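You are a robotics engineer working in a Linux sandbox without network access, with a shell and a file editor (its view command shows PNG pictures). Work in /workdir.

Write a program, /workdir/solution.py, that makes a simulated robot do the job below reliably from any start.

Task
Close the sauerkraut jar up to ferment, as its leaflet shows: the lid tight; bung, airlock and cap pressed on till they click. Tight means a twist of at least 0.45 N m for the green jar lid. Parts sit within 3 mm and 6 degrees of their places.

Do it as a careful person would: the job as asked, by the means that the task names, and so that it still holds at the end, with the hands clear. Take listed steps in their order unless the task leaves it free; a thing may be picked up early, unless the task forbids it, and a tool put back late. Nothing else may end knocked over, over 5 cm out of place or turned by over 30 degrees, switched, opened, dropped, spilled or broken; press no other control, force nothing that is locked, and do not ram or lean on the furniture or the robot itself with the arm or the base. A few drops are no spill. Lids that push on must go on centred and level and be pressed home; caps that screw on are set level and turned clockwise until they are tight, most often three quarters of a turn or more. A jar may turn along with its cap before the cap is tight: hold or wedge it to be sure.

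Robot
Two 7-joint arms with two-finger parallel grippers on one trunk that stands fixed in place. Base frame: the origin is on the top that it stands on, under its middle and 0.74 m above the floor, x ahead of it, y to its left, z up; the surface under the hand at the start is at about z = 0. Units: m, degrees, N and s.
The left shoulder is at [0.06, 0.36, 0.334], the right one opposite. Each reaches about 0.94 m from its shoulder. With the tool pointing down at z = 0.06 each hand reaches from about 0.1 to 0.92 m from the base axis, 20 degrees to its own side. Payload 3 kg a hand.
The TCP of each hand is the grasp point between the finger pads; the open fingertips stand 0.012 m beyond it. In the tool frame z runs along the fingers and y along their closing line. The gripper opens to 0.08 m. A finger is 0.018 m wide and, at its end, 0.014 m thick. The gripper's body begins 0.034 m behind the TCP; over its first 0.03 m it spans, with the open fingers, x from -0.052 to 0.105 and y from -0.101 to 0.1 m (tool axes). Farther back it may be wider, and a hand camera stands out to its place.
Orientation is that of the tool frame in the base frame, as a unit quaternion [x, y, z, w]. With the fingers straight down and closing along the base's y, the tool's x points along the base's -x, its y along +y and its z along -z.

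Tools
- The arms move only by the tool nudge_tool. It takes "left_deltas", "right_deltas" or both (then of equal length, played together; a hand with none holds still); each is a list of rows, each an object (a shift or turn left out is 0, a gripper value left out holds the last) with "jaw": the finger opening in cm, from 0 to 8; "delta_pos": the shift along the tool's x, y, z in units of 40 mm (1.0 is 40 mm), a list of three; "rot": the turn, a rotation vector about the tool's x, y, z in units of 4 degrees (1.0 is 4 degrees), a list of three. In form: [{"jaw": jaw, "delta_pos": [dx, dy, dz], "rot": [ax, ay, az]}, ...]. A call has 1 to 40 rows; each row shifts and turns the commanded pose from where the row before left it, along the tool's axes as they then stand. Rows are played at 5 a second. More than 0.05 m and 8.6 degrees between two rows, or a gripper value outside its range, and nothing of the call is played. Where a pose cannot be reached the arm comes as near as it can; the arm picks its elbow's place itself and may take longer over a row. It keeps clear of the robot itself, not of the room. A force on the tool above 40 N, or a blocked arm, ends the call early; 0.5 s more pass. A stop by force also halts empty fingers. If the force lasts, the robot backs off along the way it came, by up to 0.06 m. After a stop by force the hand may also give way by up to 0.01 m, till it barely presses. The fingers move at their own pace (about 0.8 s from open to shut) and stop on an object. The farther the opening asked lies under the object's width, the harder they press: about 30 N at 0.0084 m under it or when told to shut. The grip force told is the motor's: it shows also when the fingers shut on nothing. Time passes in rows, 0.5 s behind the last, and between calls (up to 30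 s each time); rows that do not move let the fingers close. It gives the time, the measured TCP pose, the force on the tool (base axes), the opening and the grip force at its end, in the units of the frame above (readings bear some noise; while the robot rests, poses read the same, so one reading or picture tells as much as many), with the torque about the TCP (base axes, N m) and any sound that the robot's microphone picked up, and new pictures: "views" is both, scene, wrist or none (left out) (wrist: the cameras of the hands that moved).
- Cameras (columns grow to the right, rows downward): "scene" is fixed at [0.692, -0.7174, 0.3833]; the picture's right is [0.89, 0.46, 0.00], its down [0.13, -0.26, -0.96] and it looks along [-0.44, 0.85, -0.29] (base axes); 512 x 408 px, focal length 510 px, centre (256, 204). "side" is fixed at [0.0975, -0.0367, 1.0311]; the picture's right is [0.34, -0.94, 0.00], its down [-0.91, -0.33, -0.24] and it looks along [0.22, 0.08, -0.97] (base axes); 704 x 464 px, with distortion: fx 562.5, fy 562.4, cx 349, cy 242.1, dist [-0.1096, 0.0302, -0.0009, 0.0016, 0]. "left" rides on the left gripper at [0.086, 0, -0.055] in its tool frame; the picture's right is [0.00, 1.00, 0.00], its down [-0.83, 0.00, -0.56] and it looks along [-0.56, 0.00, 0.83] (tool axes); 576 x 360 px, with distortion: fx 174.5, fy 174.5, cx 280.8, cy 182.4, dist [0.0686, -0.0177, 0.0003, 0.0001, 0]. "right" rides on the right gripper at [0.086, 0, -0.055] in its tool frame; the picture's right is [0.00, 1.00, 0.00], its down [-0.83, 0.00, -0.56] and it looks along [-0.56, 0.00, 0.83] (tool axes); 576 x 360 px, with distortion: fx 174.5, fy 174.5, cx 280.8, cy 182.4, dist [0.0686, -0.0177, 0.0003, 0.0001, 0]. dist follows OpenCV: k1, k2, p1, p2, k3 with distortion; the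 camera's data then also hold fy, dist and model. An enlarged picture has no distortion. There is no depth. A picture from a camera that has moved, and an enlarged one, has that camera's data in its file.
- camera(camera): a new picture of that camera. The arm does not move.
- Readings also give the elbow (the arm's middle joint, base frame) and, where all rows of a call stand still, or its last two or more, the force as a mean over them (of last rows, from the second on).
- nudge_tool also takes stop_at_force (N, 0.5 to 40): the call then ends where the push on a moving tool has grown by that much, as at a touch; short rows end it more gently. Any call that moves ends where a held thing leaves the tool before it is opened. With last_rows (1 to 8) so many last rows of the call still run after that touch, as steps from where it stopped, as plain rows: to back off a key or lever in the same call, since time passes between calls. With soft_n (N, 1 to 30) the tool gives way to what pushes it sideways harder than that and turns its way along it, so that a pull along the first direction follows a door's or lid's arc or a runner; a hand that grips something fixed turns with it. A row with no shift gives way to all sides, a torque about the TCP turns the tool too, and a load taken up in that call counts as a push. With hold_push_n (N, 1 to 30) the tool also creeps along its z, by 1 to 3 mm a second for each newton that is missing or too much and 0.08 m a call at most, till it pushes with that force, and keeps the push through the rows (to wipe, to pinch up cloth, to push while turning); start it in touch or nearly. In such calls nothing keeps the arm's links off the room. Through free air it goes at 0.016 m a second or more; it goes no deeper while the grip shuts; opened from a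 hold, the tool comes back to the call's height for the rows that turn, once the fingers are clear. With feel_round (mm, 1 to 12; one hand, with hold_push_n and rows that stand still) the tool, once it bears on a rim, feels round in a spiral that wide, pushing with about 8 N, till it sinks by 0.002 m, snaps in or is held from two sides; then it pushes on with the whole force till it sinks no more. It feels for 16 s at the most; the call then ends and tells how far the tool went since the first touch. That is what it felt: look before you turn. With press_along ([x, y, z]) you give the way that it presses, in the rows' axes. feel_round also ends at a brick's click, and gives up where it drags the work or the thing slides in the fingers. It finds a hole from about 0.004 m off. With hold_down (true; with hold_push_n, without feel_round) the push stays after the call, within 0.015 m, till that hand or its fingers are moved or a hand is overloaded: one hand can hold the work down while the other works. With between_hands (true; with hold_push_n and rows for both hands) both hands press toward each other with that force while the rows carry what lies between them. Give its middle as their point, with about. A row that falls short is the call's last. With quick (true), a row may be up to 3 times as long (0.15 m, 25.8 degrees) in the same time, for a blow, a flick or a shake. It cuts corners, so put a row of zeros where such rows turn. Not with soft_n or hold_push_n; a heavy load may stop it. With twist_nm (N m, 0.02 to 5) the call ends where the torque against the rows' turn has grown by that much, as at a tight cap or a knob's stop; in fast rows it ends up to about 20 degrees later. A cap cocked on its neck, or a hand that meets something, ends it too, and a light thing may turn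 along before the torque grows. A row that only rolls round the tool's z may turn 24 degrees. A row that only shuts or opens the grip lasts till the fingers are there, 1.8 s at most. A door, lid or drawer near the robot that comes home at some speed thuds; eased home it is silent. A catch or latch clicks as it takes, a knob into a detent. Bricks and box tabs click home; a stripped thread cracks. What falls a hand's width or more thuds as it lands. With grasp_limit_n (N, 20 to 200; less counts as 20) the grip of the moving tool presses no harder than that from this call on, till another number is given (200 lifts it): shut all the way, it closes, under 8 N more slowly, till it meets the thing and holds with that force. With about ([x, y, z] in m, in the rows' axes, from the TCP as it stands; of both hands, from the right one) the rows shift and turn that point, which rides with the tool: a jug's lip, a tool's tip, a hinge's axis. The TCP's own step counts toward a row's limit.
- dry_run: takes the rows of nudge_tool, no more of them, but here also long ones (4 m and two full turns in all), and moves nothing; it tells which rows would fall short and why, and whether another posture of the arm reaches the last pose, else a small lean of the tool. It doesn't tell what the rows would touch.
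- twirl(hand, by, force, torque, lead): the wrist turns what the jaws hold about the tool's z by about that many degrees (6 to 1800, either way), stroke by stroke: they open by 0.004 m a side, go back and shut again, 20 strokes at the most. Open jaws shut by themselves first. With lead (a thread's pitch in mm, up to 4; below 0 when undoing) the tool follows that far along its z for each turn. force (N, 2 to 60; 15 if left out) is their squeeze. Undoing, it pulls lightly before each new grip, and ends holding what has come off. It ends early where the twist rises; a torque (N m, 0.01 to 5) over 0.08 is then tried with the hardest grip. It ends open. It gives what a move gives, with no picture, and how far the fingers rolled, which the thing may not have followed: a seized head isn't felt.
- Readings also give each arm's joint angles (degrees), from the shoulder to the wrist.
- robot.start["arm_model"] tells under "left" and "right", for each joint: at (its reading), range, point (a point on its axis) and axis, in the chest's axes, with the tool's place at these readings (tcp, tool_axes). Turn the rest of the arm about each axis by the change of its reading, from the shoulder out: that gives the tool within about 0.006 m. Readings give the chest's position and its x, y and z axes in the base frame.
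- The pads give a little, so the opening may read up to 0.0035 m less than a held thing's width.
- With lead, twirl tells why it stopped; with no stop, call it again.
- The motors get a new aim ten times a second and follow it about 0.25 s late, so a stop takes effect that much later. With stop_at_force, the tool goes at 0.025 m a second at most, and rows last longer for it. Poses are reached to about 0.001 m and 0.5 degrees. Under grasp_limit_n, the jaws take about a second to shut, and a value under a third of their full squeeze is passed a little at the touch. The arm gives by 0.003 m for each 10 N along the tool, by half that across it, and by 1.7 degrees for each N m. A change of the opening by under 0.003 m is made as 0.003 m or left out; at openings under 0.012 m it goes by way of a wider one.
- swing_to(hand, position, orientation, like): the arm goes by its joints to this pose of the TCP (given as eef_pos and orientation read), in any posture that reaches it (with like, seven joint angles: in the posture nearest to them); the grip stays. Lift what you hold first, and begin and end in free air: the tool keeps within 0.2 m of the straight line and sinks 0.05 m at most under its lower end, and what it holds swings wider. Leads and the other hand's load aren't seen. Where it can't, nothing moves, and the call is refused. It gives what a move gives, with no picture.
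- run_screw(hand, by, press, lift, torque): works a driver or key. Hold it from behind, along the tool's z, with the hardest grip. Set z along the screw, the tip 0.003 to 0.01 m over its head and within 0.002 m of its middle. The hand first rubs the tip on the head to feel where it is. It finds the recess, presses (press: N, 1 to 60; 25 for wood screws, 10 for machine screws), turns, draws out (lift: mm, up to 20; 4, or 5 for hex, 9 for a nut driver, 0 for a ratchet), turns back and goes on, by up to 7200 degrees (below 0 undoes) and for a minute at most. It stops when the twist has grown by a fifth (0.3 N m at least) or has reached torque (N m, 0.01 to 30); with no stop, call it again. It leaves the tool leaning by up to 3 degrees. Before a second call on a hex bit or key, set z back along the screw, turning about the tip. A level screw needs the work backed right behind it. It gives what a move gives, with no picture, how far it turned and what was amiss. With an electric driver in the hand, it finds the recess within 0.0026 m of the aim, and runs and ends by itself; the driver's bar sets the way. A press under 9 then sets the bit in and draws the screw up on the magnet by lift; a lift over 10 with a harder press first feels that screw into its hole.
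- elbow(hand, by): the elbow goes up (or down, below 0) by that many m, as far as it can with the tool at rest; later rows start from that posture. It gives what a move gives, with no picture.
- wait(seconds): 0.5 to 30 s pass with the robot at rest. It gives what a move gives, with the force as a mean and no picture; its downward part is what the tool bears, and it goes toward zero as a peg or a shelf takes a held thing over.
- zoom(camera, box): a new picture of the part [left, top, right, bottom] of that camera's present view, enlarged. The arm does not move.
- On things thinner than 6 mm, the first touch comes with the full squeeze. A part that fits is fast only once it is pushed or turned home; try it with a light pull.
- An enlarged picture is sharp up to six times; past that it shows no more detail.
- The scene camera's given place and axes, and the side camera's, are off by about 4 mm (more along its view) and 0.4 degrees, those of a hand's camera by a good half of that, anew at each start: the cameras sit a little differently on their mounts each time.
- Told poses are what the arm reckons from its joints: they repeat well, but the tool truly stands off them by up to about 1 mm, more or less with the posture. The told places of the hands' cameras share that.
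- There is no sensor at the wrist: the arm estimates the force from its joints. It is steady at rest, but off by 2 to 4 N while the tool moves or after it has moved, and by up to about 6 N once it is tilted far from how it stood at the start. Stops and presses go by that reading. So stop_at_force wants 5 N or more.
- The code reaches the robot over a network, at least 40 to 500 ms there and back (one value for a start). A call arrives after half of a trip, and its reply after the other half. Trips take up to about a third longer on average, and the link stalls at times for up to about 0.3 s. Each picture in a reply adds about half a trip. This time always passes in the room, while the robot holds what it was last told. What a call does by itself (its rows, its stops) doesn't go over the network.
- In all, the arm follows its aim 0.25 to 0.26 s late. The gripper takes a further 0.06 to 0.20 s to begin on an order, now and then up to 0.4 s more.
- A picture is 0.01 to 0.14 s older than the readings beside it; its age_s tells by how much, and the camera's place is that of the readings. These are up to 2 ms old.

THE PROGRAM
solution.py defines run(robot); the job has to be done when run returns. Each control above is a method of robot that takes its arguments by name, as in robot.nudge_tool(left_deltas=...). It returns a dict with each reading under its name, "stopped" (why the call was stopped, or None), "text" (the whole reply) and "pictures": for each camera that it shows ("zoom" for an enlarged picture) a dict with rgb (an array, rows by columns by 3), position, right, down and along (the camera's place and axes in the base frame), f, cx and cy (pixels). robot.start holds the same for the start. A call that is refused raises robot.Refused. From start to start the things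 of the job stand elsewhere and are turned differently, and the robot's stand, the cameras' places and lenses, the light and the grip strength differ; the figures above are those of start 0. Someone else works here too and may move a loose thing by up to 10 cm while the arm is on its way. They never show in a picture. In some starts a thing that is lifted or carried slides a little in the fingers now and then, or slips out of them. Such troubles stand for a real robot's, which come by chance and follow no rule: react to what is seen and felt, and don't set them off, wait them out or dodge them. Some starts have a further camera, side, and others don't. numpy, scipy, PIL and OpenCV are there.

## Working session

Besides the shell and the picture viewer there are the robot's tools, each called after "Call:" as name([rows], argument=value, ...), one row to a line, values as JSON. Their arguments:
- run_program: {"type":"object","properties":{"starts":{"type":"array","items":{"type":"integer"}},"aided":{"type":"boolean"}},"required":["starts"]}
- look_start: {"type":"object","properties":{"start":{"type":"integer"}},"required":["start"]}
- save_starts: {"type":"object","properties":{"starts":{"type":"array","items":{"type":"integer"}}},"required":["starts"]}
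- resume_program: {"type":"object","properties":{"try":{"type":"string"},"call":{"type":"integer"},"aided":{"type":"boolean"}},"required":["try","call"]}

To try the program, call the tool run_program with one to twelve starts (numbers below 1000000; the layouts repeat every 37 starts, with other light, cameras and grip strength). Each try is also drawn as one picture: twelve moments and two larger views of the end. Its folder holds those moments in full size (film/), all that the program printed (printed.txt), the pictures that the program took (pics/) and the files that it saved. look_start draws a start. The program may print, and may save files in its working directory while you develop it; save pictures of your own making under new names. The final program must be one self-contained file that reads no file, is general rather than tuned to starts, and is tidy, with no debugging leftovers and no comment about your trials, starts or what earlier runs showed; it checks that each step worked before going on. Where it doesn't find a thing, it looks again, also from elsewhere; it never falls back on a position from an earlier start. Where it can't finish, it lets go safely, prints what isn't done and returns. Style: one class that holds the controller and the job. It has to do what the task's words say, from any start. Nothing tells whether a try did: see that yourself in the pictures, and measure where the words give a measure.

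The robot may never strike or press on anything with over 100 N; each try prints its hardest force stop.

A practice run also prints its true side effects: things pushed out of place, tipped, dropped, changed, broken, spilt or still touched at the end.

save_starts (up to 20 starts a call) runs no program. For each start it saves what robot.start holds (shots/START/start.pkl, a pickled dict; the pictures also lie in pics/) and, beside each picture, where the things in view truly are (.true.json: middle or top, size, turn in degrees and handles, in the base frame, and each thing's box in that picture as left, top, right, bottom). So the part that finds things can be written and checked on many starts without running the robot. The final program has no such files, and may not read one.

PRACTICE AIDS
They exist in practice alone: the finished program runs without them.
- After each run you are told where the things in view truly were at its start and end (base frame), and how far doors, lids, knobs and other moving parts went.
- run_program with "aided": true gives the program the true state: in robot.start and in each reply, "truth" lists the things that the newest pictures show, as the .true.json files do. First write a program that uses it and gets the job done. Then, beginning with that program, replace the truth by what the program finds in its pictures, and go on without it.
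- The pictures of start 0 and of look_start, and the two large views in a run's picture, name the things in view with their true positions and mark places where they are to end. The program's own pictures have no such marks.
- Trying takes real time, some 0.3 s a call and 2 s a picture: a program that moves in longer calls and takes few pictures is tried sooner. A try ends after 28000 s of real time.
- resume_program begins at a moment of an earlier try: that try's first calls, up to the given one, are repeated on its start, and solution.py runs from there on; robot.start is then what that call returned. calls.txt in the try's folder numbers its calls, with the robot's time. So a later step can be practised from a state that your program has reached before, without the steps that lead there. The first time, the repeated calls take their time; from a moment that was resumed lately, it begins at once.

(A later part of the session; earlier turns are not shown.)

```bash
cd /workdir; cat > t1.py <<'E'
import json,glob,pickle
for s in range(20):
    t=json.load(open(f'shots/{s}/pics/000_scene.true.json'))
    st=pickle.load(open(f'shots/{s}/start.pkl','rb'))
    print('---',s, list(st['pictures'].keys()), st['left_eef_pos'], st['right_eef_pos'], st['pictures']['scene']['position'], st['pictures']['scene']['rgb'].shape)
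    for th in t['things']:
        print('  %-24s'%th['name'],th['centre'],th['size'],th['yaw'],th['tilt'],th['foot_top_z'], {k:v for k,v in th.items() if k not in('name','centre','size','yaw','tilt','foot_top_z','box')})
E
python3 t1.py; python3 -c "
import pickle
st=pickle.load(open('shots/0/start.pkl','rb'))
for k,v in st.items():
    if k!='pictures': print(k,v)
for k,v in st['pictures'].items(): print(k,{a:b for a,b in v.items() if a!='rgb'})
"
```

```text
--- 0 ['scene', 'right', 'left', 'side'] [0.6779, 0.1727, 0.3698] [0.4817, -0.2389, 0.3583] [ 0.692  -0.7174  0.3833] (408, 512, 3)
  sauerkraut jar           [0.292, 0.011, 0.059] [0.108, 0.108, 0.118] -55.0 0 [0.0, 0.118] {}
  cabbage guard            [0.318, 0.4, 0.023] [0.078, 0.078, 0.035] 99.0 8 [-0.001, 0.047] {}
  stoneware weight         [0.263, 0.258, 0.024] [0.068, 0.068, 0.029] 61.0 0 [0.009, 0.038] {}
  jar seal                 [0.472, 0.357, 0.012] [0.092, 0.092, 0.012] -106.0 9 [-0.003, 0.027] {}
  airlock bell             [0.319, -0.08, 0.01] [0.021, 0.021, 0.035] 173.0 89 [-0.004, 0.024] {}
  green jar lid            [0.401, 0.204, 0.028] [0.101, 0.101, 0.037] -136.0 0 [0.009, 0.046] {}
  rubber bung              [0.376, -0.142, 0.022] [0.026, 0.026, 0.025] 60.0 0 [0.009, 0.034] {}
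  airlock body             [0.384, -0.282, 0.024] [0.036, 0.036, 0.075] -30.0 101 [-0.004, 0.053] {}
  airlock cap              [0.292, -0.272, 0.014] [0.042, 0.042, 0.013] -176.0 21 [-0.002, 0.029] {}
  fermenting jar leaflet   [0.617, -0.019, 0.133] [0.42, 0.193, 0.265] -97.0 0 [0.0, 0.265] {}
  airlock board            [0.355, -0.19, 0.017] [0.16, 0.16, 0.033] -90.0 0 [0.0, 0.033] {}
--- 1 ['scene', 'right', 'left', 'side'] [0.6494, 0.2325, 0.3423] [0.6165, -0.2947, 0.279] [-0.101   0.0233  0.8919] (408, 512, 3)
  sauerkraut jar           [0.284, 0.055, 0.059] [0.108, 0.108, 0.118] 57.0 0 [0.0, 0.118] {}
  cabbage guard            [0.196, 0.396, 0.027] [0.078, 0.078, 0.035] 123.0 0 [0.009, 0.044] {}
  stoneware weight         [0.227, 0.227, 0.024] [0.068, 0.068, 0.029] -106.0 0 [0.009, 0.038] {}
  jar seal                 [0.318, 0.462, 0.011] [0.092, 0.092, 0.012] -14.0 7 [-0.002, 0.023] {}
  airlock bell             [0.264, -0.099, 0.027] [0.021, 0.021, 0.035] -46.0 0 [0.009, 0.044] {}
  green jar lid            [0.369, 0.242, 0.028] [0.101, 0.101, 0.037] -88.0 0 [0.009, 0.046] {}
  rubber bung              [0.394, -0.231, 0.013] [0.026, 0.026, 0.025] 81.0 0 [0.0, 0.025] {}
  airlock body             [0.361, -0.117, 0.027] [0.036, 0.036, 0.075] -62.0 90 [0.002, 0.053] {}
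  airlock cap              [0.221, -0.205, 0.013] [0.042, 0.042, 0.013] 57.0 19 [-0.003, 0.029] {}
  fermenting jar leaflet   [0.566, 0.097, 0.133] [0.42, 0.193, 0.265] -93.0 0 [0.0, 0.265] {}
  airlock board            [0.305, -0.14, 0.017] [0.16, 0.16, 0.033] -90.0 0 [0.0, 0.033] {}
--- 2 ['scene', 'right', 'left', 'side'] [0.6483, 0.2403, 0.3829] [0.5513, -0.3162, 0.3483] [0.8554 0.8606 0.3375] (408, 512, 3)
  sauerkraut jar           [0.249, 0.063, 0.059] [0.108, 0.108, 0.118] 72.0 0 [0.0, 0.118] {}
  cabbage guard            [0.239, 0.399, 0.027] [0.078, 0.078, 0.035] 2.0 0 [0.009, 0.044] {}
  stoneware weight         [0.224, 0.225, 0.024] [0.068, 0.068, 0.029] -111.0 0 [0.009, 0.038] {}
  jar seal                 [0.433, 0.446, 0.011] [0.092, 0.092, 0.012] 152.0 8 [-0.003, 0.025] {}
  airlock bell             [0.294, -0.155, 0.027] [0.021, 0.021, 0.035] 8.0 0 [0.009, 0.044] {}
  green jar lid            [0.352, 0.305, 0.028] [0.101, 0.101, 0.037] 97.0 0 [0.009, 0.046] {}
  rubber bung              [0.399, -0.061, 0.013] [0.026, 0.026, 0.025] 127.0 0 [0.0, 0.025] {}
  airlock body             [0.26, -0.01, 0.018] [0.036, 0.036, 0.075] 85.0 90 [-0.007, 0.043] {}
  airlock cap              [0.239, -0.221, 0.016] [0.042, 0.042, 0.013] -138.0 0 [0.009, 0.022] {}
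  fermenting jar leaflet   [0.58, 0.029, 0.133] [0.42, 0.193, 0.265] -92.0 0 [0.0, 0.265] {}
--- 3 ['scene', 'right', 'left', 'side'] [0.582, 0.1139, 0.3277] [0.5075, -0.3931, 0.3666] [ 0.2207 -0.8972  0.4203] (408, 512, 3)
  sauerkraut jar           [0.411, -0.015, 0.059] [0.108, 0.108, 0.118] 161.0 0 [0.0, 0.118] {}
  cabbage guard            [0.384, 0.36, 0.025] [0.078, 0.078, 0.035] 83.0 12 [-0.001, 0.051] {}
  stoneware weight         [0.234, 0.184, 0.022] [0.068, 0.068, 0.029] 102.0 14 [-0.002, 0.045] {}
  jar seal                 [0.515, 0.379, 0.011] [0.092, 0.092, 0.012] -23.0 7 [-0.002, 0.023] {}
  airlock bell             [0.316, -0.283, 0.018] [0.021, 0.021, 0.035] -165.0 0 [0.0, 0.035] {}
  green jar lid            [0.438, 0.176, 0.028] [0.101, 0.101, 0.037] -4.0 0 [0.009, 0.046] {}
  rubber bung              [0.292, -0.215, 0.022] [0.026, 0.026, 0.025] 138.0 0 [0.009, 0.034] {}
  airlock body             [0.292, -0.086, 0.021] [0.036, 0.036, 0.075] 132.0 75 [-0.012, 0.053] {}
  airlock cap              [0.401, -0.129, 0.016] [0.042, 0.042, 0.013] 103.0 0 [0.009, 0.022] {}
  fermenting jar leaflet   [0.622, -0.087, 0.133] [0.42, 0.193, 0.265] -95.0 0 [0.0, 0.265] {}
  jar parts board          [0.368, 0.225, 0.005] [0.25, 0.25, 0.009] -90.0 0 [0.0, 0.009] {}
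  airlock board            [0.355, -0.19, 0.017] [0.16, 0.16, 0.033] -90.0 0 [0.0, 0.033] {}
--- 4 ['scene', 'right', 'left', 'side'] [0.5487, 0.0788, 0.3775] [0.4315, -0.3436, 0.3537] [ 0.316  -0.8352  0.4408] (408, 512, 3)
  sauerkraut jar           [0.345, -0.045, 0.059] [0.108, 0.108, 0.118] 122.0 0 [0.0, 0.118] {}
  cabbage guard            [0.227, 0.281, 0.027] [0.078, 0.078, 0.035] 14.0 0 [0.009, 0.044] {}
  stoneware weight         [0.258, 0.135, 0.024] [0.068, 0.068, 0.029] -94.0 0 [0.009, 0.038] {}
  jar seal                 [0.406, 0.283, 0.015] [0.092, 0.092, 0.012] -28.0 0 [0.009, 0.021] {}
  airlock bell             [0.409, -0.222, 0.01] [0.021, 0.021, 0.035] -89.0 89 [-0.004, 0.024] {}
  green jar lid            [0.383, 0.129, 0.028] [0.101, 0.101, 0.037] -94.0 0 [0.009, 0.046] {}
  rubber bung              [0.264, -0.33, 0.013] [0.026, 0.026, 0.025] -9.0 0 [0.0, 0.025] {}
  airlock body             [0.292, -0.183, 0.027] [0.036, 0.036, 0.075] 136.0 90 [0.006, 0.047] {}
  airlock cap              [0.216, -0.158, 0.011] [0.042, 0.042, 0.013] -81.0 14 [-0.002, 0.025] {}
  fermenting jar leaflet   [0.584, -0.068, 0.133] [0.42, 0.193, 0.265] -91.0 0 [0.0, 0.265] {}
  airlock board            [0.305, -0.24, 0.017] [0.16, 0.16, 0.033] -90.0 0 [0.0, 0.033] {}
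  jar parts board          [0.327, 0.193, 0.005] [0.25, 0.25, 0.009] -94.0 0 [0.0, 0.009] {}
--- 5 ['scene', 'right', 'left', 'side'] [0.6647, 0.1913, 0.3152] [0.4648, -0.2382, 0.29] [ 0.2423 -0.7401  0.5317] (408, 512, 3)
  sauerkraut jar           [0.341, 0.025, 0.059] [0.108, 0.108, 0.118] -91.0 0 [0.0, 0.118] {}
  cabbage guard            [0.258, 0.362, 0.027] [0.078, 0.078, 0.035] 163.0 0 [0.009, 0.044] {}
  stoneware weight         [0.242, 0.204, 0.024] [0.068, 0.068, 0.029] 170.0 0 [0.009, 0.038] {}
  jar seal                 [0.418, 0.346, 0.015] [0.092, 0.092, 0.012] -23.0 0 [0.009, 0.021] {}
  airlock bell             [0.422, -0.288, 0.01] [0.021, 0.021, 0.035] -3.0 89 [-0.004, 0.024] {}
  green jar lid            [0.405, 0.168, 0.028] [0.101, 0.101, 0.037] -96.0 0 [0.009, 0.046] {}
  rubber bung              [0.442, -0.097, 0.013] [0.026, 0.026, 0.025] 112.0 0 [0.0, 0.025] {}
  airlock body             [0.277, -0.09, 0.018] [0.036, 0.036, 0.075] 101.0 90 [-0.006, 0.042] {}
  airlock cap              [0.269, -0.237, 0.014] [0.042, 0.042, 0.013] 132.0 22 [-0.003, 0.031] {}
  airlock board            [0.355, -0.19, 0.017] [0.16, 0.16, 0.033] -90.0 0 [0.0, 0.033] {}
  fermenting jar leaflet   [0.623, -0.027, 0.133] [0.42, 0.193, 0.265] -89.0 0 [0.0, 0.265] {}
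  jar parts board          [0.352, 0.234, 0.005] [0.25, 0.25, 0.009] -96.0 0 [0.0, 0.009] {}
--- 6 ['scene', 'right', 'left', 'side'] [0.5564, 0.0874, 0.2809] [0.4609, -0.2748, 0.3323] [ 0.3218 -0.7433  0.4861] (408, 512, 3)
  sauerkraut jar           [0.322, -0.008, 0.059] [0.108, 0.108, 0.118] 58.0 0 [0.0, 0.118] {}
  cabbage guard            [0.257, 0.306, 0.027] [0.078, 0.078, 0.035] 109.0 0 [0.009, 0.044] {}
  stoneware weight         [0.234, 0.183, 0.021] [0.068, 0.068, 0.029] -58.0 13 [-0.003, 0.046] {}
  jar seal                 [0.39, 0.361, 0.013] [0.092, 0.092, 0.012] 11.0 10 [-0.003, 0.029] {}
  airlock bell             [0.378, -0.117, 0.027] [0.021, 0.021, 0.035] 147.0 0 [0.009, 0.044] {}
  green jar lid            [0.43, 0.165, 0.028] [0.101, 0.101, 0.037] -90.0 0 [0.009, 0.046] {}
  rubber bung              [0.44, -0.138, 0.022] [0.026, 0.026, 0.025] 28.0 0 [0.009, 0.034] {}
  airlock body             [0.392, -0.23, 0.027] [0.036, 0.036, 0.075] -12.0 90 [0.008, 0.046] {}
  airlock cap              [0.307, -0.234, 0.015] [0.042, 0.042, 0.013] 28.0 26 [-0.002, 0.032] {}
  fermenting jar leaflet   [0.623, 0.014, 0.133] [0.42, 0.193, 0.265] -87.0 0 [0.0, 0.265] {}
  airlock board            [0.384, -0.193, 0.017] [0.16, 0.16, 0.033] -80.0 0 [0.0, 0.033] {}
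  jar parts board          [0.37, 0.225, 0.005] [0.25, 0.25, 0.009] -90.0 0 [0.0, 0.009] {}
--- 7 ['scene', 'right', 'left', 'side'] [0.5518, 0.0934, 0.2823] [0.5086, -0.285, 0.3278] [ 0.2323 -0.8049  0.3538] (408, 512, 3)
  sauerkraut jar           [0.341, 0.004, 0.059] [0.108, 0.108, 0.118] 24.0 0 [0.0, 0.118] {}
  cabbage guard            [0.26, 0.408, 0.023] [0.078, 0.078, 0.035] -10.0 8 [0.0, 0.046] {}
  stoneware weight         [0.256, 0.263, 0.024] [0.068, 0.068, 0.029] 89.0 0 [0.009, 0.038] {}
  jar seal                 [0.433, 0.356, 0.012] [0.092, 0.092, 0.012] 123.0 9 [-0.003, 0.028] {}
  airlock bell             [0.397, -0.148, 0.027] [0.021, 0.021, 0.035] -90.0 0 [0.009, 0.044] {}
  green jar lid            [0.363, 0.181, 0.028] [0.101, 0.101, 0.037] -98.0 0 [0.009, 0.046] {}
  rubber bung              [0.332, -0.125, 0.022] [0.026, 0.026, 0.025] 76.0 0 [0.009, 0.034] {}
  airlock body             [0.494, -0.169, 0.018] [0.036, 0.036, 0.075] 3.0 91 [-0.005, 0.04] {}
  airlock cap              [0.3, -0.274, 0.014] [0.042, 0.042, 0.013] -119.0 23 [-0.003, 0.031] {}
  fermenting jar leaflet   [0.618, -0.071, 0.133] [0.42, 0.193, 0.265] -96.0 0 [0.0, 0.265] {}
  airlock board            [0.355, -0.19, 0.017] [0.16, 0.16, 0.033] -90.0 0 [0.0, 0.033] {}
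  jar parts board          [0.312, 0.248, 0.005] [0.25, 0.25, 0.009] -98.0 0 [0.0, 0.009] {}
--- 8 ['scene', 'right', 'left', 'side'] [0.5559, 0.0681, 0.3119] [0.5345, -0.3885, 0.3153] [ 0.0442 -0.9034  0.3549] (408, 512, 3)
  sauerkraut jar           [0.271, -0.009, 0.059] [0.108, 0.108, 0.118] -172.0 0 [0.0, 0.118] {}
  cabbage guard            [0.288, 0.361, 0.025] [0.078, 0.078, 0.035] -172.0 11 [-0.001, 0.051] {}
  stoneware weight         [0.202, 0.169, 0.024] [0.068, 0.068, 0.029] -3.0 0 [0.009, 0.038] {}
  jar seal                 [0.463, 0.275, 0.012] [0.092, 0.092, 0.012] 90.0 9 [-0.001, 0.025] {}
  airlock bell             [0.217, -0.089, 0.01] [0.021, 0.021, 0.035] 25.0 89 [-0.004, 0.024] {}
  green jar lid            [0.327, 0.155, 0.028] [0.101, 0.101, 0.037] 157.0 0 [0.009, 0.046] {}
  rubber bung              [0.373, -0.278, 0.012] [0.026, 0.026, 0.025] -166.0 90 [-0.005, 0.029] {}
  airlock body             [0.367, -0.19, 0.027] [0.036, 0.036, 0.075] -179.0 90 [0.006, 0.047] {}
  airlock cap              [0.385, -0.108, 0.012] [0.042, 0.042, 0.013] 99.0 15 [-0.001, 0.025] {}
  fermenting jar leaflet   [0.565, -0.001, 0.133] [0.42, 0.193, 0.265] -88.0 0 [0.0, 0.265] {}
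  jar parts board          [0.32, 0.225, 0.005] [0.25, 0.25, 0.009] -90.0 0 [0.0, 0.009] {}
  airlock board            [0.299, -0.185, 0.017] [0.16, 0.16, 0.033] -87.0 0 [0.0, 0.033] {}
--- 9 ['scene', 'right', 'left', 'side'] [0.4348, 0.4581, 0.2757] [0.4851, -0.0016, 0.2995] [ 0.5312 -0.9548  0.6517] (408, 512, 3)
  sauerkraut jar           [0.373, 0.171, 0.059] [0.108, 0.108, 0.118] 179.0 0 [0.0, 0.118] {}
  cabbage guard            [0.232, 0.513, 0.025] [0.078, 0.078, 0.035] -94.0 12 [-0.003, 0.054] {}
  stoneware weight         [0.272, 0.346, 0.024] [0.068, 0.068, 0.029] -118.0 0 [0.009, 0.038] {}
  jar seal                 [0.396, 0.5, 0.015] [0.092, 0.092, 0.012] -95.0 0 [0.009, 0.021] {}
  airlock bell             [0.441, 0.061, 0.01] [0.021, 0.021, 0.035] -24.0 89 [-0.004, 0.024] {}
  green jar lid            [0.424, 0.326, 0.028] [0.101, 0.101, 0.037] -89.0 0 [0.009, 0.046] {}
  rubber bung              [0.278, 0.052, 0.013] [0.026, 0.026, 0.025] -126.0 0 [0.0, 0.025] {}
  airlock body             [0.381, -0.182, 0.018] [0.036, 0.036, 0.075] -102.0 90 [-0.002, 0.038] {}
  airlock cap              [0.28, -0.093, 0.016] [0.042, 0.042, 0.013] 9.0 0 [0.009, 0.022] {}
  fermenting jar leaflet   [0.612, 0.06, 0.133] [0.42, 0.193, 0.265] -92.0 0 [0.0, 0.265] {}
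  jar parts board          [0.364, 0.385, 0.005] [0.25, 0.25, 0.009] -89.0 0 [0.0, 0.009] {}
  airlock board            [0.355, -0.04, 0.017] [0.16, 0.16, 0.033] -90.0 0 [0.0, 0.033] {}
--- 10 ['scene', 'right', 'left', 'side'] [0.5788, 0.0089, 0.3824] [0.4517, -0.3859, 0.2946] [ 0.0202 -0.8546  0.3713] (408, 512, 3)
  sauerkraut jar           [0.302, -0.108, 0.059] [0.108, 0.108, 0.118] 122.0 0 [0.0, 0.118] {}
  cabbage guard            [0.274, 0.188, 0.027] [0.078, 0.078, 0.035] -91.0 0 [0.009, 0.044] {}
  stoneware weight         [0.296, 0.304, 0.015] [0.068, 0.068, 0.029] 160.0 0 [0.0, 0.029] {}
  jar seal                 [0.462, 0.195, 0.015] [0.092, 0.092, 0.012] 179.0 0 [0.009, 0.021] {}
  airlock bell             [0.43, -0.249, 0.027] [0.021, 0.021, 0.035] -164.0 0 [0.009, 0.044] {}
  green jar lid            [0.335, 0.061, 0.028] [0.101, 0.101, 0.037] -117.0 0 [0.009, 0.046] {}
  rubber bung              [0.348, -0.221, 0.022] [0.026, 0.026, 0.025] -123.0 0 [0.009, 0.034] {}
  airlock body             [0.373, -0.368, 0.026] [0.036, 0.036, 0.075] -130.0 89 [0.004, 0.049] {}
  airlock cap              [0.297, -0.313, 0.016] [0.042, 0.042, 0.013] 88.0 0 [0.009, 0.022] {}
  airlock board            [0.355, -0.29, 0.017] [0.16, 0.16, 0.033] -90.0 0 [0.0, 0.033] {}
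  fermenting jar leaflet   [0.59, -0.167, 0.133] [0.42, 0.193, 0.265] -93.0 0 [0.0, 0.265] {}
--- 11 ['scene', 'right', 'left', 'side'] [0.651, 0.0286, 0.3426] [0.4877, -0.4622, 0.2934] [ 0.8008 -0.7597  0.4713] (408, 512, 3)
  sauerkraut jar           [0.339, -0.033, 0.059] [0.108, 0.108, 0.118] 88.0 0 [0.0, 0.118] {}
  cabbage guard            [0.314, 0.269, 0.027] [0.078, 0.078, 0.035] 113.0 0 [0.009, 0.044] {}
  stoneware weight         [0.182, 0.184, 0.021] [0.068, 0.068, 0.029] -32.0 12 [-0.003, 0.045] {}
  jar seal                 [0.43, 0.302, 0.013] [0.092, 0.092, 0.012] -8.0 10 [-0.004, 0.03] {}
  airlock bell             [0.345, -0.23, 0.027] [0.021, 0.021, 0.035] 98.0 0 [0.009, 0.044] {}
  green jar lid            [0.389, 0.136, 0.028] [0.101, 0.101, 0.037] -84.0 0 [0.009, 0.046] {}
  rubber bung              [0.212, -0.22, 0.022] [0.026, 0.026, 0.025] 178.0 0 [0.009, 0.034] {}
  airlock body             [0.25, -0.074, 0.018] [0.036, 0.036, 0.075] -62.0 90 [-0.007, 0.043] {}
  airlock cap              [0.25, -0.284, 0.016] [0.042, 0.042, 0.013] -97.0 0 [0.009, 0.022] {}
  fermenting jar leaflet   [0.59, -0.058, 0.133] [0.42, 0.193, 0.265] -89.0 0 [0.0, 0.265] {}
  airlock board            [0.274, -0.249, 0.017] [0.16, 0.16, 0.033] -94.0 0 [0.0, 0.033] {}
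--- 12 ['scene', 'right', 'left', 'side'] [0.5691, 0.2575, 0.3282] [0.502, -0.1647, 0.3514] [-0.0957  1.2697  0.621 ] (408, 512, 3)
  sauerkraut jar           [0.339, 0.093, 0.059] [0.108, 0.108, 0.118] -172.0 0 [0.0, 0.118] {}
  cabbage guard            [0.258, 0.445, 0.027] [0.078, 0.078, 0.035] -177.0 0 [0.009, 0.044] {}
  stoneware weight         [0.223, 0.28, 0.02] [0.068, 0.068, 0.029] 54.0 11 [-0.003, 0.044] {}
  jar seal                 [0.467, 0.471, 0.012] [0.092, 0.092, 0.012] -43.0 8 [-0.003, 0.027] {}
  airlock bell             [0.421, -0.194, 0.018] [0.021, 0.021, 0.035] 72.0 0 [0.0, 0.035] {}
  green jar lid            [0.417, 0.321, 0.028] [0.101, 0.101, 0.037] -180.0 0 [0.009, 0.046] {}
  rubber bung              [0.33, -0.011, 0.022] [0.026, 0.026, 0.025] 26.0 0 [0.009, 0.034] {}
  airlock body             [0.399, -0.091, 0.027] [0.036, 0.036, 0.075] -77.0 91 [0.005, 0.049] {}
  airlock cap              [0.271, -0.02, 0.012] [0.042, 0.042, 0.013] -178.0 17 [-0.002, 0.027] {}
  fermenting jar leaflet   [0.627, 0.033, 0.133] [0.42, 0.193, 0.265] -92.0 0 [0.0, 0.265] {}
  airlock board            [0.355, -0.09, 0.017] [0.16, 0.16, 0.033] -90.0 0 [0.0, 0.033] {}
  jar parts board          [0.366, 0.325, 0.005] [0.25, 0.25, 0.009] -91.0 0 [0.0, 0.009] {}
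--- 13 ['scene', 'right', 'left', 'side'] [0.5328, 0.1421, 0.3383] [0.508, -0.2825, 0.2941] [ 0.2628 -0.7871  0.4541] (408, 512, 3)
  sauerkraut jar           [0.324, 0.007, 0.059] [0.108, 0.108, 0.118] -73.0 0 [0.0, 0.118] {}
  cabbage guard            [0.254, 0.306, 0.027] [0.078, 0.078, 0.035] 98.0 0 [0.009, 0.044] {}
  stoneware weight         [0.245, 0.188, 0.024] [0.068, 0.068, 0.029] -90.0 0 [0.009, 0.038] {}
  jar seal                 [0.419, 0.308, 0.015] [0.092, 0.092, 0.012] -158.0 0 [0.009, 0.021] {}
  airlock bell             [0.396, -0.284, 0.018] [0.021, 0.021, 0.035] -19.0 0 [0.0, 0.035] {}
  green jar lid            [0.351, 0.164, 0.028] [0.101, 0.101, 0.037] 170.0 0 [0.009, 0.046] {}
  rubber bung              [0.262, -0.125, 0.011] [0.026, 0.026, 0.025] 47.0 68 [-0.009, 0.031] {}
  airlock body             [0.485, -0.084, 0.018] [0.036, 0.036, 0.075] -127.0 90 [-0.003, 0.04] {}
  airlock cap              [0.291, -0.184, 0.016] [0.042, 0.042, 0.013] -137.0 0 [0.009, 0.022] {}
  fermenting jar leaflet   [0.613, 0.012, 0.133] [0.42, 0.193, 0.265] -86.0 0 [0.0, 0.265] {}
  airlock board            [0.355, -0.19, 0.017] [0.16, 0.16, 0.033] -90.0 0 [0.0, 0.033] {}
  jar parts board          [0.335, 0.233, 0.005] [0.25, 0.25, 0.009] -93.0 0 [0.0, 0.009] {}
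--- 14 ['scene', 'right', 'left', 'side'] [0.5481, 0.3433, 0.2937] [0.5559, -0.0672, 0.3284] [ 0.7364 -0.6512  0.4837] (408, 512, 3)
  sauerkraut jar           [0.332, 0.091, 0.059] [0.108, 0.108, 0.118] 108.0 0 [0.0, 0.118] {}
  cabbage guard            [0.232, 0.474, 0.024] [0.078, 0.078, 0.035] 176.0 9 [0.0, 0.047] {}
  stoneware weight         [0.263, 0.308, 0.024] [0.068, 0.068, 0.029] 93.0 0 [0.009, 0.038] {}
  jar seal                 [0.456, 0.42, 0.012] [0.092, 0.092, 0.012] -29.0 9 [-0.004, 0.028] {}
  airlock bell             [0.227, 0.004, 0.018] [0.021, 0.021, 0.035] -52.0 0 [0.0, 0.035] {}
  green jar lid            [0.373, 0.262, 0.028] [0.101, 0.101, 0.037] -93.0 0 [0.009, 0.046] {}
  rubber bung              [0.268, -0.063, 0.022] [0.026, 0.026, 0.025] 6.0 0 [0.009, 0.034] {}
  airlock body             [0.42, -0.281, 0.018] [0.036, 0.036, 0.075] 101.0 90 [-0.001, 0.037] {}
  airlock cap              [0.345, -0.055, 0.016] [0.042, 0.042, 0.013] 70.0 0 [0.009, 0.022] {}
  fermenting jar leaflet   [0.58, 0.117, 0.133] [0.42, 0.193, 0.265] -88.0 0 [0.0, 0.265] {}
  jar parts board          [0.316, 0.325, 0.005] [0.25, 0.25, 0.009] -93.0 0 [0.0, 0.009] {}
  airlock board            [0.305, -0.09, 0.017] [0.16, 0.16, 0.033] -90.0 0 [0.0, 0.033] {}
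--- 15 ['scene', 'right', 'left', 'side'] [0.5151, 0.1083, 0.3213] [0.4641, -0.2487, 0.353] [ 0.062  -0.6708  0.5346] (408, 512, 3)
  sauerkraut jar           [0.347, 0.014, 0.059] [0.108, 0.108, 0.118] 92.0 0 [0.0, 0.118] {}
  cabbage guard            [0.255, 0.278, 0.027] [0.078, 0.078, 0.035] 151.0 0 [0.009, 0.044] {}
  stoneware weight         [0.305, 0.163, 0.024] [0.068, 0.068, 0.029] -90.0 0 [0.009, 0.038] {}
  jar seal                 [0.46, 0.302, 0.015] [0.092, 0.092, 0.012] 85.0 0 [0.009, 0.021] {}
  airlock bell             [0.306, -0.098, 0.018] [0.021, 0.021, 0.035] -109.0 0 [0.0, 0.035] {}
  green jar lid            [0.43, 0.165, 0.028] [0.101, 0.101, 0.037] -90.0 0 [0.009, 0.046] {}
  rubber bung              [0.375, -0.195, 0.022] [0.026, 0.026, 0.025] 24.0 0 [0.009, 0.034] {}
  airlock body             [0.427, -0.078, 0.018] [0.036, 0.036, 0.075] -151.0 90 [-0.007, 0.043] {}
  airlock cap              [0.291, -0.218, 0.016] [0.042, 0.042, 0.013] -12.0 0 [0.009, 0.022] {}
  fermenting jar leaflet   [0.625, 0.052, 0.133] [0.42, 0.193, 0.265] -90.0 0 [0.0, 0.265] {}
  airlock board            [0.363, -0.213, 0.017] [0.16, 0.16, 0.033] -77.0 0 [0.0, 0.033] {}
  jar parts board          [0.37, 0.225, 0.005] [0.25, 0.25, 0.009] -90.0 0 [0.0, 0.009] {}
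--- 16 ['scene', 'right', 'left', 'side'] [0.6316, 0.1614, 0.3215] [0.5099, -0.2824, 0.3038] [ 0.3826 -1.1818  0.5698] (408, 512, 3)
  sauerkraut jar           [0.321, 0.018, 0.059] [0.108, 0.108, 0.118] 174.0 0 [0.0, 0.118] {}
  cabbage guard            [0.214, 0.278, 0.027] [0.078, 0.078, 0.035] -13.0 0 [0.009, 0.044] {}
  stoneware weight         [0.22, 0.167, 0.024] [0.068, 0.068, 0.029] -132.0 0 [0.009, 0.038] {}
  jar seal                 [0.422, 0.354, 0.013] [0.092, 0.092, 0.012] 77.0 10 [-0.003, 0.029] {}
  airlock bell             [0.397, -0.157, 0.018] [0.021, 0.021, 0.035] -135.0 0 [0.0, 0.035] {}
  green jar lid            [0.379, 0.193, 0.028] [0.101, 0.101, 0.037] 49.0 0 [0.009, 0.046] {}
  rubber bung              [0.321, -0.185, 0.022] [0.026, 0.026, 0.025] 60.0 0 [0.009, 0.034] {}
  airlock body             [0.357, -0.373, 0.018] [0.036, 0.036, 0.075] 94.0 90 [-0.006, 0.042] {}
  airlock cap              [0.297, -0.116, 0.014] [0.042, 0.042, 0.013] -32.0 22 [-0.003, 0.031] {}
  fermenting jar leaflet   [0.583, 0.021, 0.133] [0.42, 0.193, 0.265] -91.0 0 [0.0, 0.265] {}
  airlock board            [0.294, -0.202, 0.017] [0.16, 0.16, 0.033] -83.0 0 [0.0, 0.033] {}
  jar parts board          [0.326, 0.233, 0.005] [0.25, 0.25, 0.009] -84.0 0 [0.0, 0.009] {}
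--- 17 ['scene', 'right', 'left', 'side'] [0.5114, 0.2592, 0.3127] [0.5969, -0.142, 0.2941] [0.136  0.9786 0.5072] (408, 512, 3)
  sauerkraut jar           [0.326, 0.082, 0.059] [0.108, 0.108, 0.118] 95.0 0 [0.0, 0.118] {}
  cabbage guard            [0.236, 0.407, 0.025] [0.078, 0.078, 0.035] 42.0 11 [-0.003, 0.052] {}
  stoneware weight         [0.278, 0.29, 0.024] [0.068, 0.068, 0.029] -28.0 0 [0.009, 0.038] {}
  jar seal                 [0.424, 0.457, 0.015] [0.092, 0.092, 0.012] 117.0 0 [0.009, 0.021] {}
  airlock bell             [0.286, -0.019, 0.027] [0.021, 0.021, 0.035] -48.0 0 [0.009, 0.044] {}
  green jar lid            [0.426, 0.289, 0.028] [0.101, 0.101, 0.037] -93.0 0 [0.009, 0.046] {}
  rubber bung              [0.262, -0.083, 0.013] [0.026, 0.026, 0.025] -98.0 0 [0.0, 0.025] {}
  airlock body             [0.354, -0.055, 0.027] [0.036, 0.036, 0.075] 40.0 90 [0.009, 0.045] {}
  airlock cap              [0.323, -0.161, 0.016] [0.042, 0.042, 0.013] 12.0 0 [0.009, 0.022] {}
  fermenting jar leaflet   [0.628, 0.211, 0.133] [0.42, 0.193, 0.265] -90.0 0 [0.0, 0.265] {}
  jar parts board          [0.369, 0.352, 0.005] [0.25, 0.25, 0.009] -93.0 0 [0.0, 0.009] {}
  airlock board            [0.355, -0.09, 0.017] [0.16, 0.16, 0.033] -90.0 0 [0.0, 0.033] {}
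--- 18 ['scene', 'right', 'left', 'side'] [0.5178, 0.2125, 0.2836] [0.5649, -0.2367, 0.3003] [0.6827 0.905  0.443 ] (408, 512, 3)
  sauerkraut jar           [0.239, 0.053, 0.059] [0.108, 0.108, 0.118] 84.0 0 [0.0, 0.118] {}
  cabbage guard            [0.192, 0.386, 0.027] [0.078, 0.078, 0.035] 38.0 0 [0.009, 0.044] {}
  stoneware weight         [0.214, 0.223, 0.024] [0.068, 0.068, 0.029] 132.0 0 [0.009, 0.038] {}
  jar seal                 [0.308, 0.41, 0.015] [0.092, 0.092, 0.012] -62.0 0 [0.009, 0.021] {}
  airlock bell             [0.265, -0.079, 0.027] [0.021, 0.021, 0.035] -41.0 0 [0.009, 0.044] {}
  green jar lid            [0.36, 0.257, 0.028] [0.101, 0.101, 0.037] -74.0 0 [0.009, 0.046] {}
  rubber bung              [0.227, -0.134, 0.022] [0.026, 0.026, 0.025] 173.0 0 [0.009, 0.034] {}
  airlock body             [0.36, -0.133, 0.027] [0.036, 0.036, 0.075] 45.0 90 [0.009, 0.045] {}
  airlock cap              [0.257, -0.183, 0.016] [0.042, 0.042, 0.013] -80.0 0 [0.009, 0.022] {}
  fermenting jar leaflet   [0.572, 0.03, 0.133] [0.42, 0.193, 0.265] -93.0 0 [0.0, 0.265] {}
  jar parts board          [0.285, 0.298, 0.005] [0.25, 0.25, 0.009] -74.0 0 [0.0, 0.009] {}
  airlock board            [0.292, -0.135, 0.017] [0.16, 0.16, 0.033] -80.0 0 [0.0, 0.033] {}
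--- 19 ['scene', 'right', 'left', 'side'] [0.5986, 0.2021, 0.352] [0.4098, -0.308, 0.3008] [ 0.2759 -0.854   0.4426] (408, 512, 3)
  sauerkraut jar           [0.262, 0.002, 0.059] [0.108, 0.108, 0.118] -32.0 0 [0.0, 0.118] {}
  cabbage guard            [0.2, 0.288, 0.027] [0.078, 0.078, 0.035] 78.0 0 [0.009, 0.044] {}
  stoneware weight         [0.185, 0.165, 0.024] [0.068, 0.068, 0.029] 115.0 0 [0.009, 0.038] {}
  jar seal                 [0.36, 0.335, 0.015] [0.092, 0.092, 0.012] -65.0 0 [0.009, 0.021] {}
  airlock bell             [0.275, -0.084, 0.01] [0.021, 0.021, 0.035] -5.0 89 [-0.004, 0.024] {}
  green jar lid            [0.359, 0.169, 0.028] [0.101, 0.101, 0.037] -91.0 0 [0.009, 0.046] {}
  rubber bung              [0.383, -0.144, 0.022] [0.026, 0.026, 0.025] 61.0 0 [0.009, 0.034] {}
  airlock body             [0.377, -0.339, 0.018] [0.036, 0.036, 0.075] -161.0 90 [-0.004, 0.04] {}
  airlock cap              [0.256, -0.197, 0.016] [0.042, 0.042, 0.013] -55.0 0 [0.009, 0.022] {}
  fermenting jar leaflet   [0.558, 0.045, 0.133] [0.42, 0.193, 0.265] -87.0 0 [0.0, 0.265] {}
  airlock board            [0.305, -0.188, 0.017] [0.16, 0.16, 0.033] -91.0 0 [0.0, 0.033] {}
stopped None
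text clock: 0.0
left_eef_pos: [0.6779, 0.1727, 0.3698]
left_orientation: [0.0, 1.0, 0.0, 0.0]
left_ft_force: [0.0, 0.0, 0.0]
left_torque: [0.0, 0.0, 0.0]
left_opening: 0.08
left_grip_force: 0.0
left_joint angles: [12.4, 16.1, 5.1, 91.6, -1.5, 72.4, 17.8]
left_elbow: [0.221, 0.317, 0.615]
right_eef_pos: [0.4817, -0.2389, 0.3583]
right_orientation: [0.001, 1.0, 0.0, -0.001]
right_ft_force: [0.0, 0.0, 0.0]
right_torque: [0.0, 0.0, 0.0]
right_opening: 0.08
right_grip_force: 0.0
right_joint angles: [5.4, -20.3, 9.7, 135.9, 3.8, 64.2, 13.0]
right_elbow: [0.0249, -0.349, 0.6589]
chest position: [-0.0, -0.0002, 0.3342]
chest axes: [[1.0, 0.0, 0.0], [0.0, 1.0, 0.0], [0.0, 0.0, 1.0]]
clock 0.0
left_eef_pos [0.6779, 0.1727, 0.3698]
left_orientation [0.0, 1.0, 0.0, 0.0]
left_ft_force [0.0, 0.0, 0.0]
left_torque [0.0, 0.0, 0.0]
left_opening 0.08
left_grip_force 0.0
left_joint angles [12.4, 16.1, 5.1, 91.6, -1.5, 72.4, 17.8]
left_elbow [0.221, 0.317, 0.615]
right_eef_pos [0.4817, -0.2389, 0.3583]
right_orientation [0.001, 1.0, 0.0, -0.001]
right_ft_force [0.0, 0.0, 0.0]
right_torque [0.0, 0.0, 0.0]
right_opening 0.08
right_grip_force 0.0
right_joint angles [5.4, -20.3, 9.7, 135.9, 3.8, 64.2, 13.0]
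right_elbow [0.0249, -0.349, 0.6589]
chest position [-0.0, -0.0002, 0.3342]
chest axes [[1.0, 0.0, 0.0], [0.0, 1.0, 0.0], [0.0, 0.0, 1.0]]
arm_model {'left': {'at': [12.41, 16.15, 5.15, 91.57, -1.5, 72.36, 17.82], 'range': [[-164.0, 164.0], [-99.0, 99.0], [-164.0, 164.0], [6.0, 174.0], [-164.0, 164.0], [-33.0, 179.0], [-209.0, 119.0]], 'point': [[0.06, 0.36, 0.0], [0.06, 0.36, 0.0], [0.1458, 0.3411, 0.3036], [0.2213, 0.3169, 0.2807], [0.5942, 0.1994, 0.2429], [0.5942, 0.1994, 0.2429], [0.6779, 0.1725, 0.1359]], 'axis': [[0.0, 0.0, -1.0], [0.2149, 0.9766, 0.0], [-0.2716, 0.0598, -0.9606], [0.2982, 0.9542, -0.025], [-0.9072, 0.2915, 0.3032], [0.3059, 0.9521, 0.0], [0.0001, -0.0001, 1.0]], 'slides': [False, False, False, False, False, False, False], 'tcp': [0.6779, 0.1725, 0.0359], 'tool_axes': [[-1.0, -0.0001, 0.0001], [-0.0001, 1.0, 0.0001], [-0.0001, 0.0001, -1.0]]}, 'right': {'at': [5.39, -20.3, 9.73, 135.9, 3.8, 64.23, 12.98], 'range': [[-164.0, 164.0], [-99.0, 99.0], [-164.0, 164.0], [6.0, 174.0], [-164.0, 164.0], [-33.0, 179.0], [-209.0, 119.0]], 'point': [[0.06, -0.36, 0.0], [0.06, -0.36, 0.0], [-0.0491, -0.3703, 0.2964], [0.0255, -0.3492, 0.3246], [0.3962, -0.2588, 0.2314], [0.3962, -0.2588, 0.2314], [0.4818, -0.2392, 0.1244]], 'axis': [[0.0, 0.0, 1.0], [-0.0939, 0.9956, 0.0], [-0.3454, -0.0326, 0.9379], [-0.2504, 0.9664, -0.0586], [0.8774, 0.2009, -0.4356], [-0.2228, 0.9749, 0.001], [-0.0012, 0.0007, -1.0]], 'slides': [False, False, False, False, False, False, False], 'tcp': [0.4817, -0.2391, 0.0244], 'tool_axes': [[-1.0, 0.0019, 0.0012], [0.0019, 1.0, 0.0007], [-0.0012, 0.0007, -1.0]]}}
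scene {'position': array([ 0.692 , -0.7174,  0.3833]), 'right': array([0.8901, 0.4558, 0.    ]), 'down': array([ 0.1329, -0.2595, -0.9566]), 'along': array([-0.436 ,  0.8514, -0.2915]), 'f': 510.3, 'cx': 256.0, 'cy': 204.0, 'age_s': 0.114}
right {'position': array([ 0.3959, -0.2377,  0.4127]), 'right': array([0.0014, 1.    , 0.    ]), 'down': array([ 0.8277, -0.0011,  0.5611]), 'along': array([ 5.611e-01, -8.000e-04, -8.277e-01]), 'f': 174.5, 'cx': 280.8, 'cy': 182.4, 'fy': 174.5, 'dist': array([ 0.0686, -0.0177,  0.0003,  0.0001,  0.    ]), 'model': 'radial', 'age_s': 0.026}
left {'position': array([0.5923, 0.1721, 0.4247]), 'right': array([-5.e-04,  1.e+00, -4.e-04]), 'down': array([8.270e-01, 7.000e-04, 5.622e-01]), 'along': array([ 5.622e-01, -1.000e-04, -8.270e-01]), 'f': 174.5, 'cx': 280.8, 'cy': 182.4, 'fy': 174.5, 'dist': array([ 0.0686, -0.0177,  0.0003,  0.0001,  0.    ]), 'model': 'radial', 'age_s': 0.02}
side {'position': array([ 0.0975, -0.0367,  1.0311]), 'right': array([ 0.3431, -0.9393,  0.    ]), 'down': array([-0.9129, -0.3334, -0.2354]), 'along': array([ 0.2211,  0.0808, -0.9719]), 'f': 562.5, 'cx': 349.0, 'cy': 242.1, 'fy': 562.4, 'dist': array([-0.1096,  0.0302, -0.0009,  0.0016,  0.    ]), 'model': 'radial', 'age_s': 0.07}
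```

Call:
save_starts(starts=[20,21,22,23,24,25,26,27,28,29,30,31,32,33,34,35,36])

```text
shots/20: start.pkl, pics/000_scene.true.json, pics/000_right.true.json, pics/000_left.true.json, pics/000_side.true.json
shots/21: start.pkl, pics/000_scene.true.json, pics/000_right.true.json, pics/000_left.true.json, pics/000_side.true.json
shots/22: start.pkl, pics/000_scene.true.json, pics/000_right.true.json, pics/000_left.true.json, pics/000_side.true.json
shots/23: start.pkl, pics/000_scene.true.json, pics/000_right.true.json, pics/000_left.true.json, pics/000_side.true.json
shots/24: start.pkl, pics/000_scene.true.json, pics/000_right.true.json, pics/000_left.true.json, pics/000_side.true.json
shots/25: start.pkl, pics/000_scene.true.json, pics/000_right.true.json, pics/000_left.true.json, pics/000_side.true.json
shots/26: start.pkl, pics/000_scene.true.json, pics/000_right.true.json, pics/000_left.true.json, pics/000_side.true.json
shots/27: start.pkl, pics/000_scene.true.json, pics/000_right.true.json, pics/000_left.true.json, pics/000_side.true.json
shots/28: start.pkl, pics/000_scene.true.json, pics/000_right.true.json, pics/000_left.true.json, pics/000_side.true.json
shots/29: start.pkl, pics/000_scene.true.json, pics/000_right.true.json, pics/000_left.true.json, pics/000_side.true.json
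shots/30: start.pkl, pics/000_scene.true.json, pics/000_right.true.json, pics/000_left.true.json, pics/000_side.true.json
shots/31: start.pkl, pics/000_scene.true.json, pics/000_right.true.json, pics/000_left.true.json, pics/000_side.true.json
shots/32: start.pkl, pics/000_scene.true.json, pics/000_right.true.json, pics/000_left.true.json, pics/000_side.true.json
shots/33: start.pkl, pics/000_scene.true.json, pics/000_right.true.json, pics/000_left.true.json, pics/000_side.true.json
shots/34: start.pkl, pics/000_scene.true.json, pics/000_right.true.json, pics/000_left.true.json, pics/000_side.true.json
shots/35: start.pkl, pics/000_scene.true.json, pics/000_right.true.json, pics/000_left.true.json, pics/000_side.true.json
shots/36: start.pkl, pics/000_scene.true.json, pics/000_right.true.json, pics/000_left.true.json, pics/000_side.true.json
```

```bash
cd /workdir; cat > mont.py <<'E'
import sys,cv2,numpy as np,os
def mont(files,out,cols=3,w=None,h=None,labels=None):
    ims=[]
    for i,f in enumerate(files):
        im=cv2.imread(f) if isinstance(f,str) else f
        if im is None: im=np.zeros((100,100,3),np.uint8)
        if w is None: h,w=im.shape[:2]
        s=min(w/im.shape[1],h/im.shape[0])
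        im=cv2.resize(im,None,fx=s,fy=s,interpolation=cv2.INTER_AREA if s<1 else cv2.INTER_CUBIC)
        c=np.zeros((h,w,3),np.uint8); c[:min(h,im.shape[0]),:min(w,im.shape[1])]=im[:h,:w]
        lab=labels[i] if labels else (f[-30:] if isinstance(f,str) else '')
        cv2.putText(c,str(lab),(3,14),0,0.45,(0,0,0),3);cv2.putText(c,str(lab),(3,14),0,0.45,(255,255,255),1)
        ims.append(c)
    while len(ims)%cols: ims.append(np.zeros_like(ims[0]))
    cv2.imwrite(out,np.vstack([np.hstack(ims[i:i+cols]) for i in range(0,len(ims),cols)]))
if __name__=='__main__':
    out=sys.argv[1]; cols=int(sys.argv[2]); w=int(sys.argv[3]); h=int(sys.argv[4])
    mont(sys.argv[5:],out,cols,w,h)
E
python3 mont.py m.png 3 660 435 shots/{1,2,3,4,5,6,7,8,9}/pics/000_side.png
```

```text
(no output)
```

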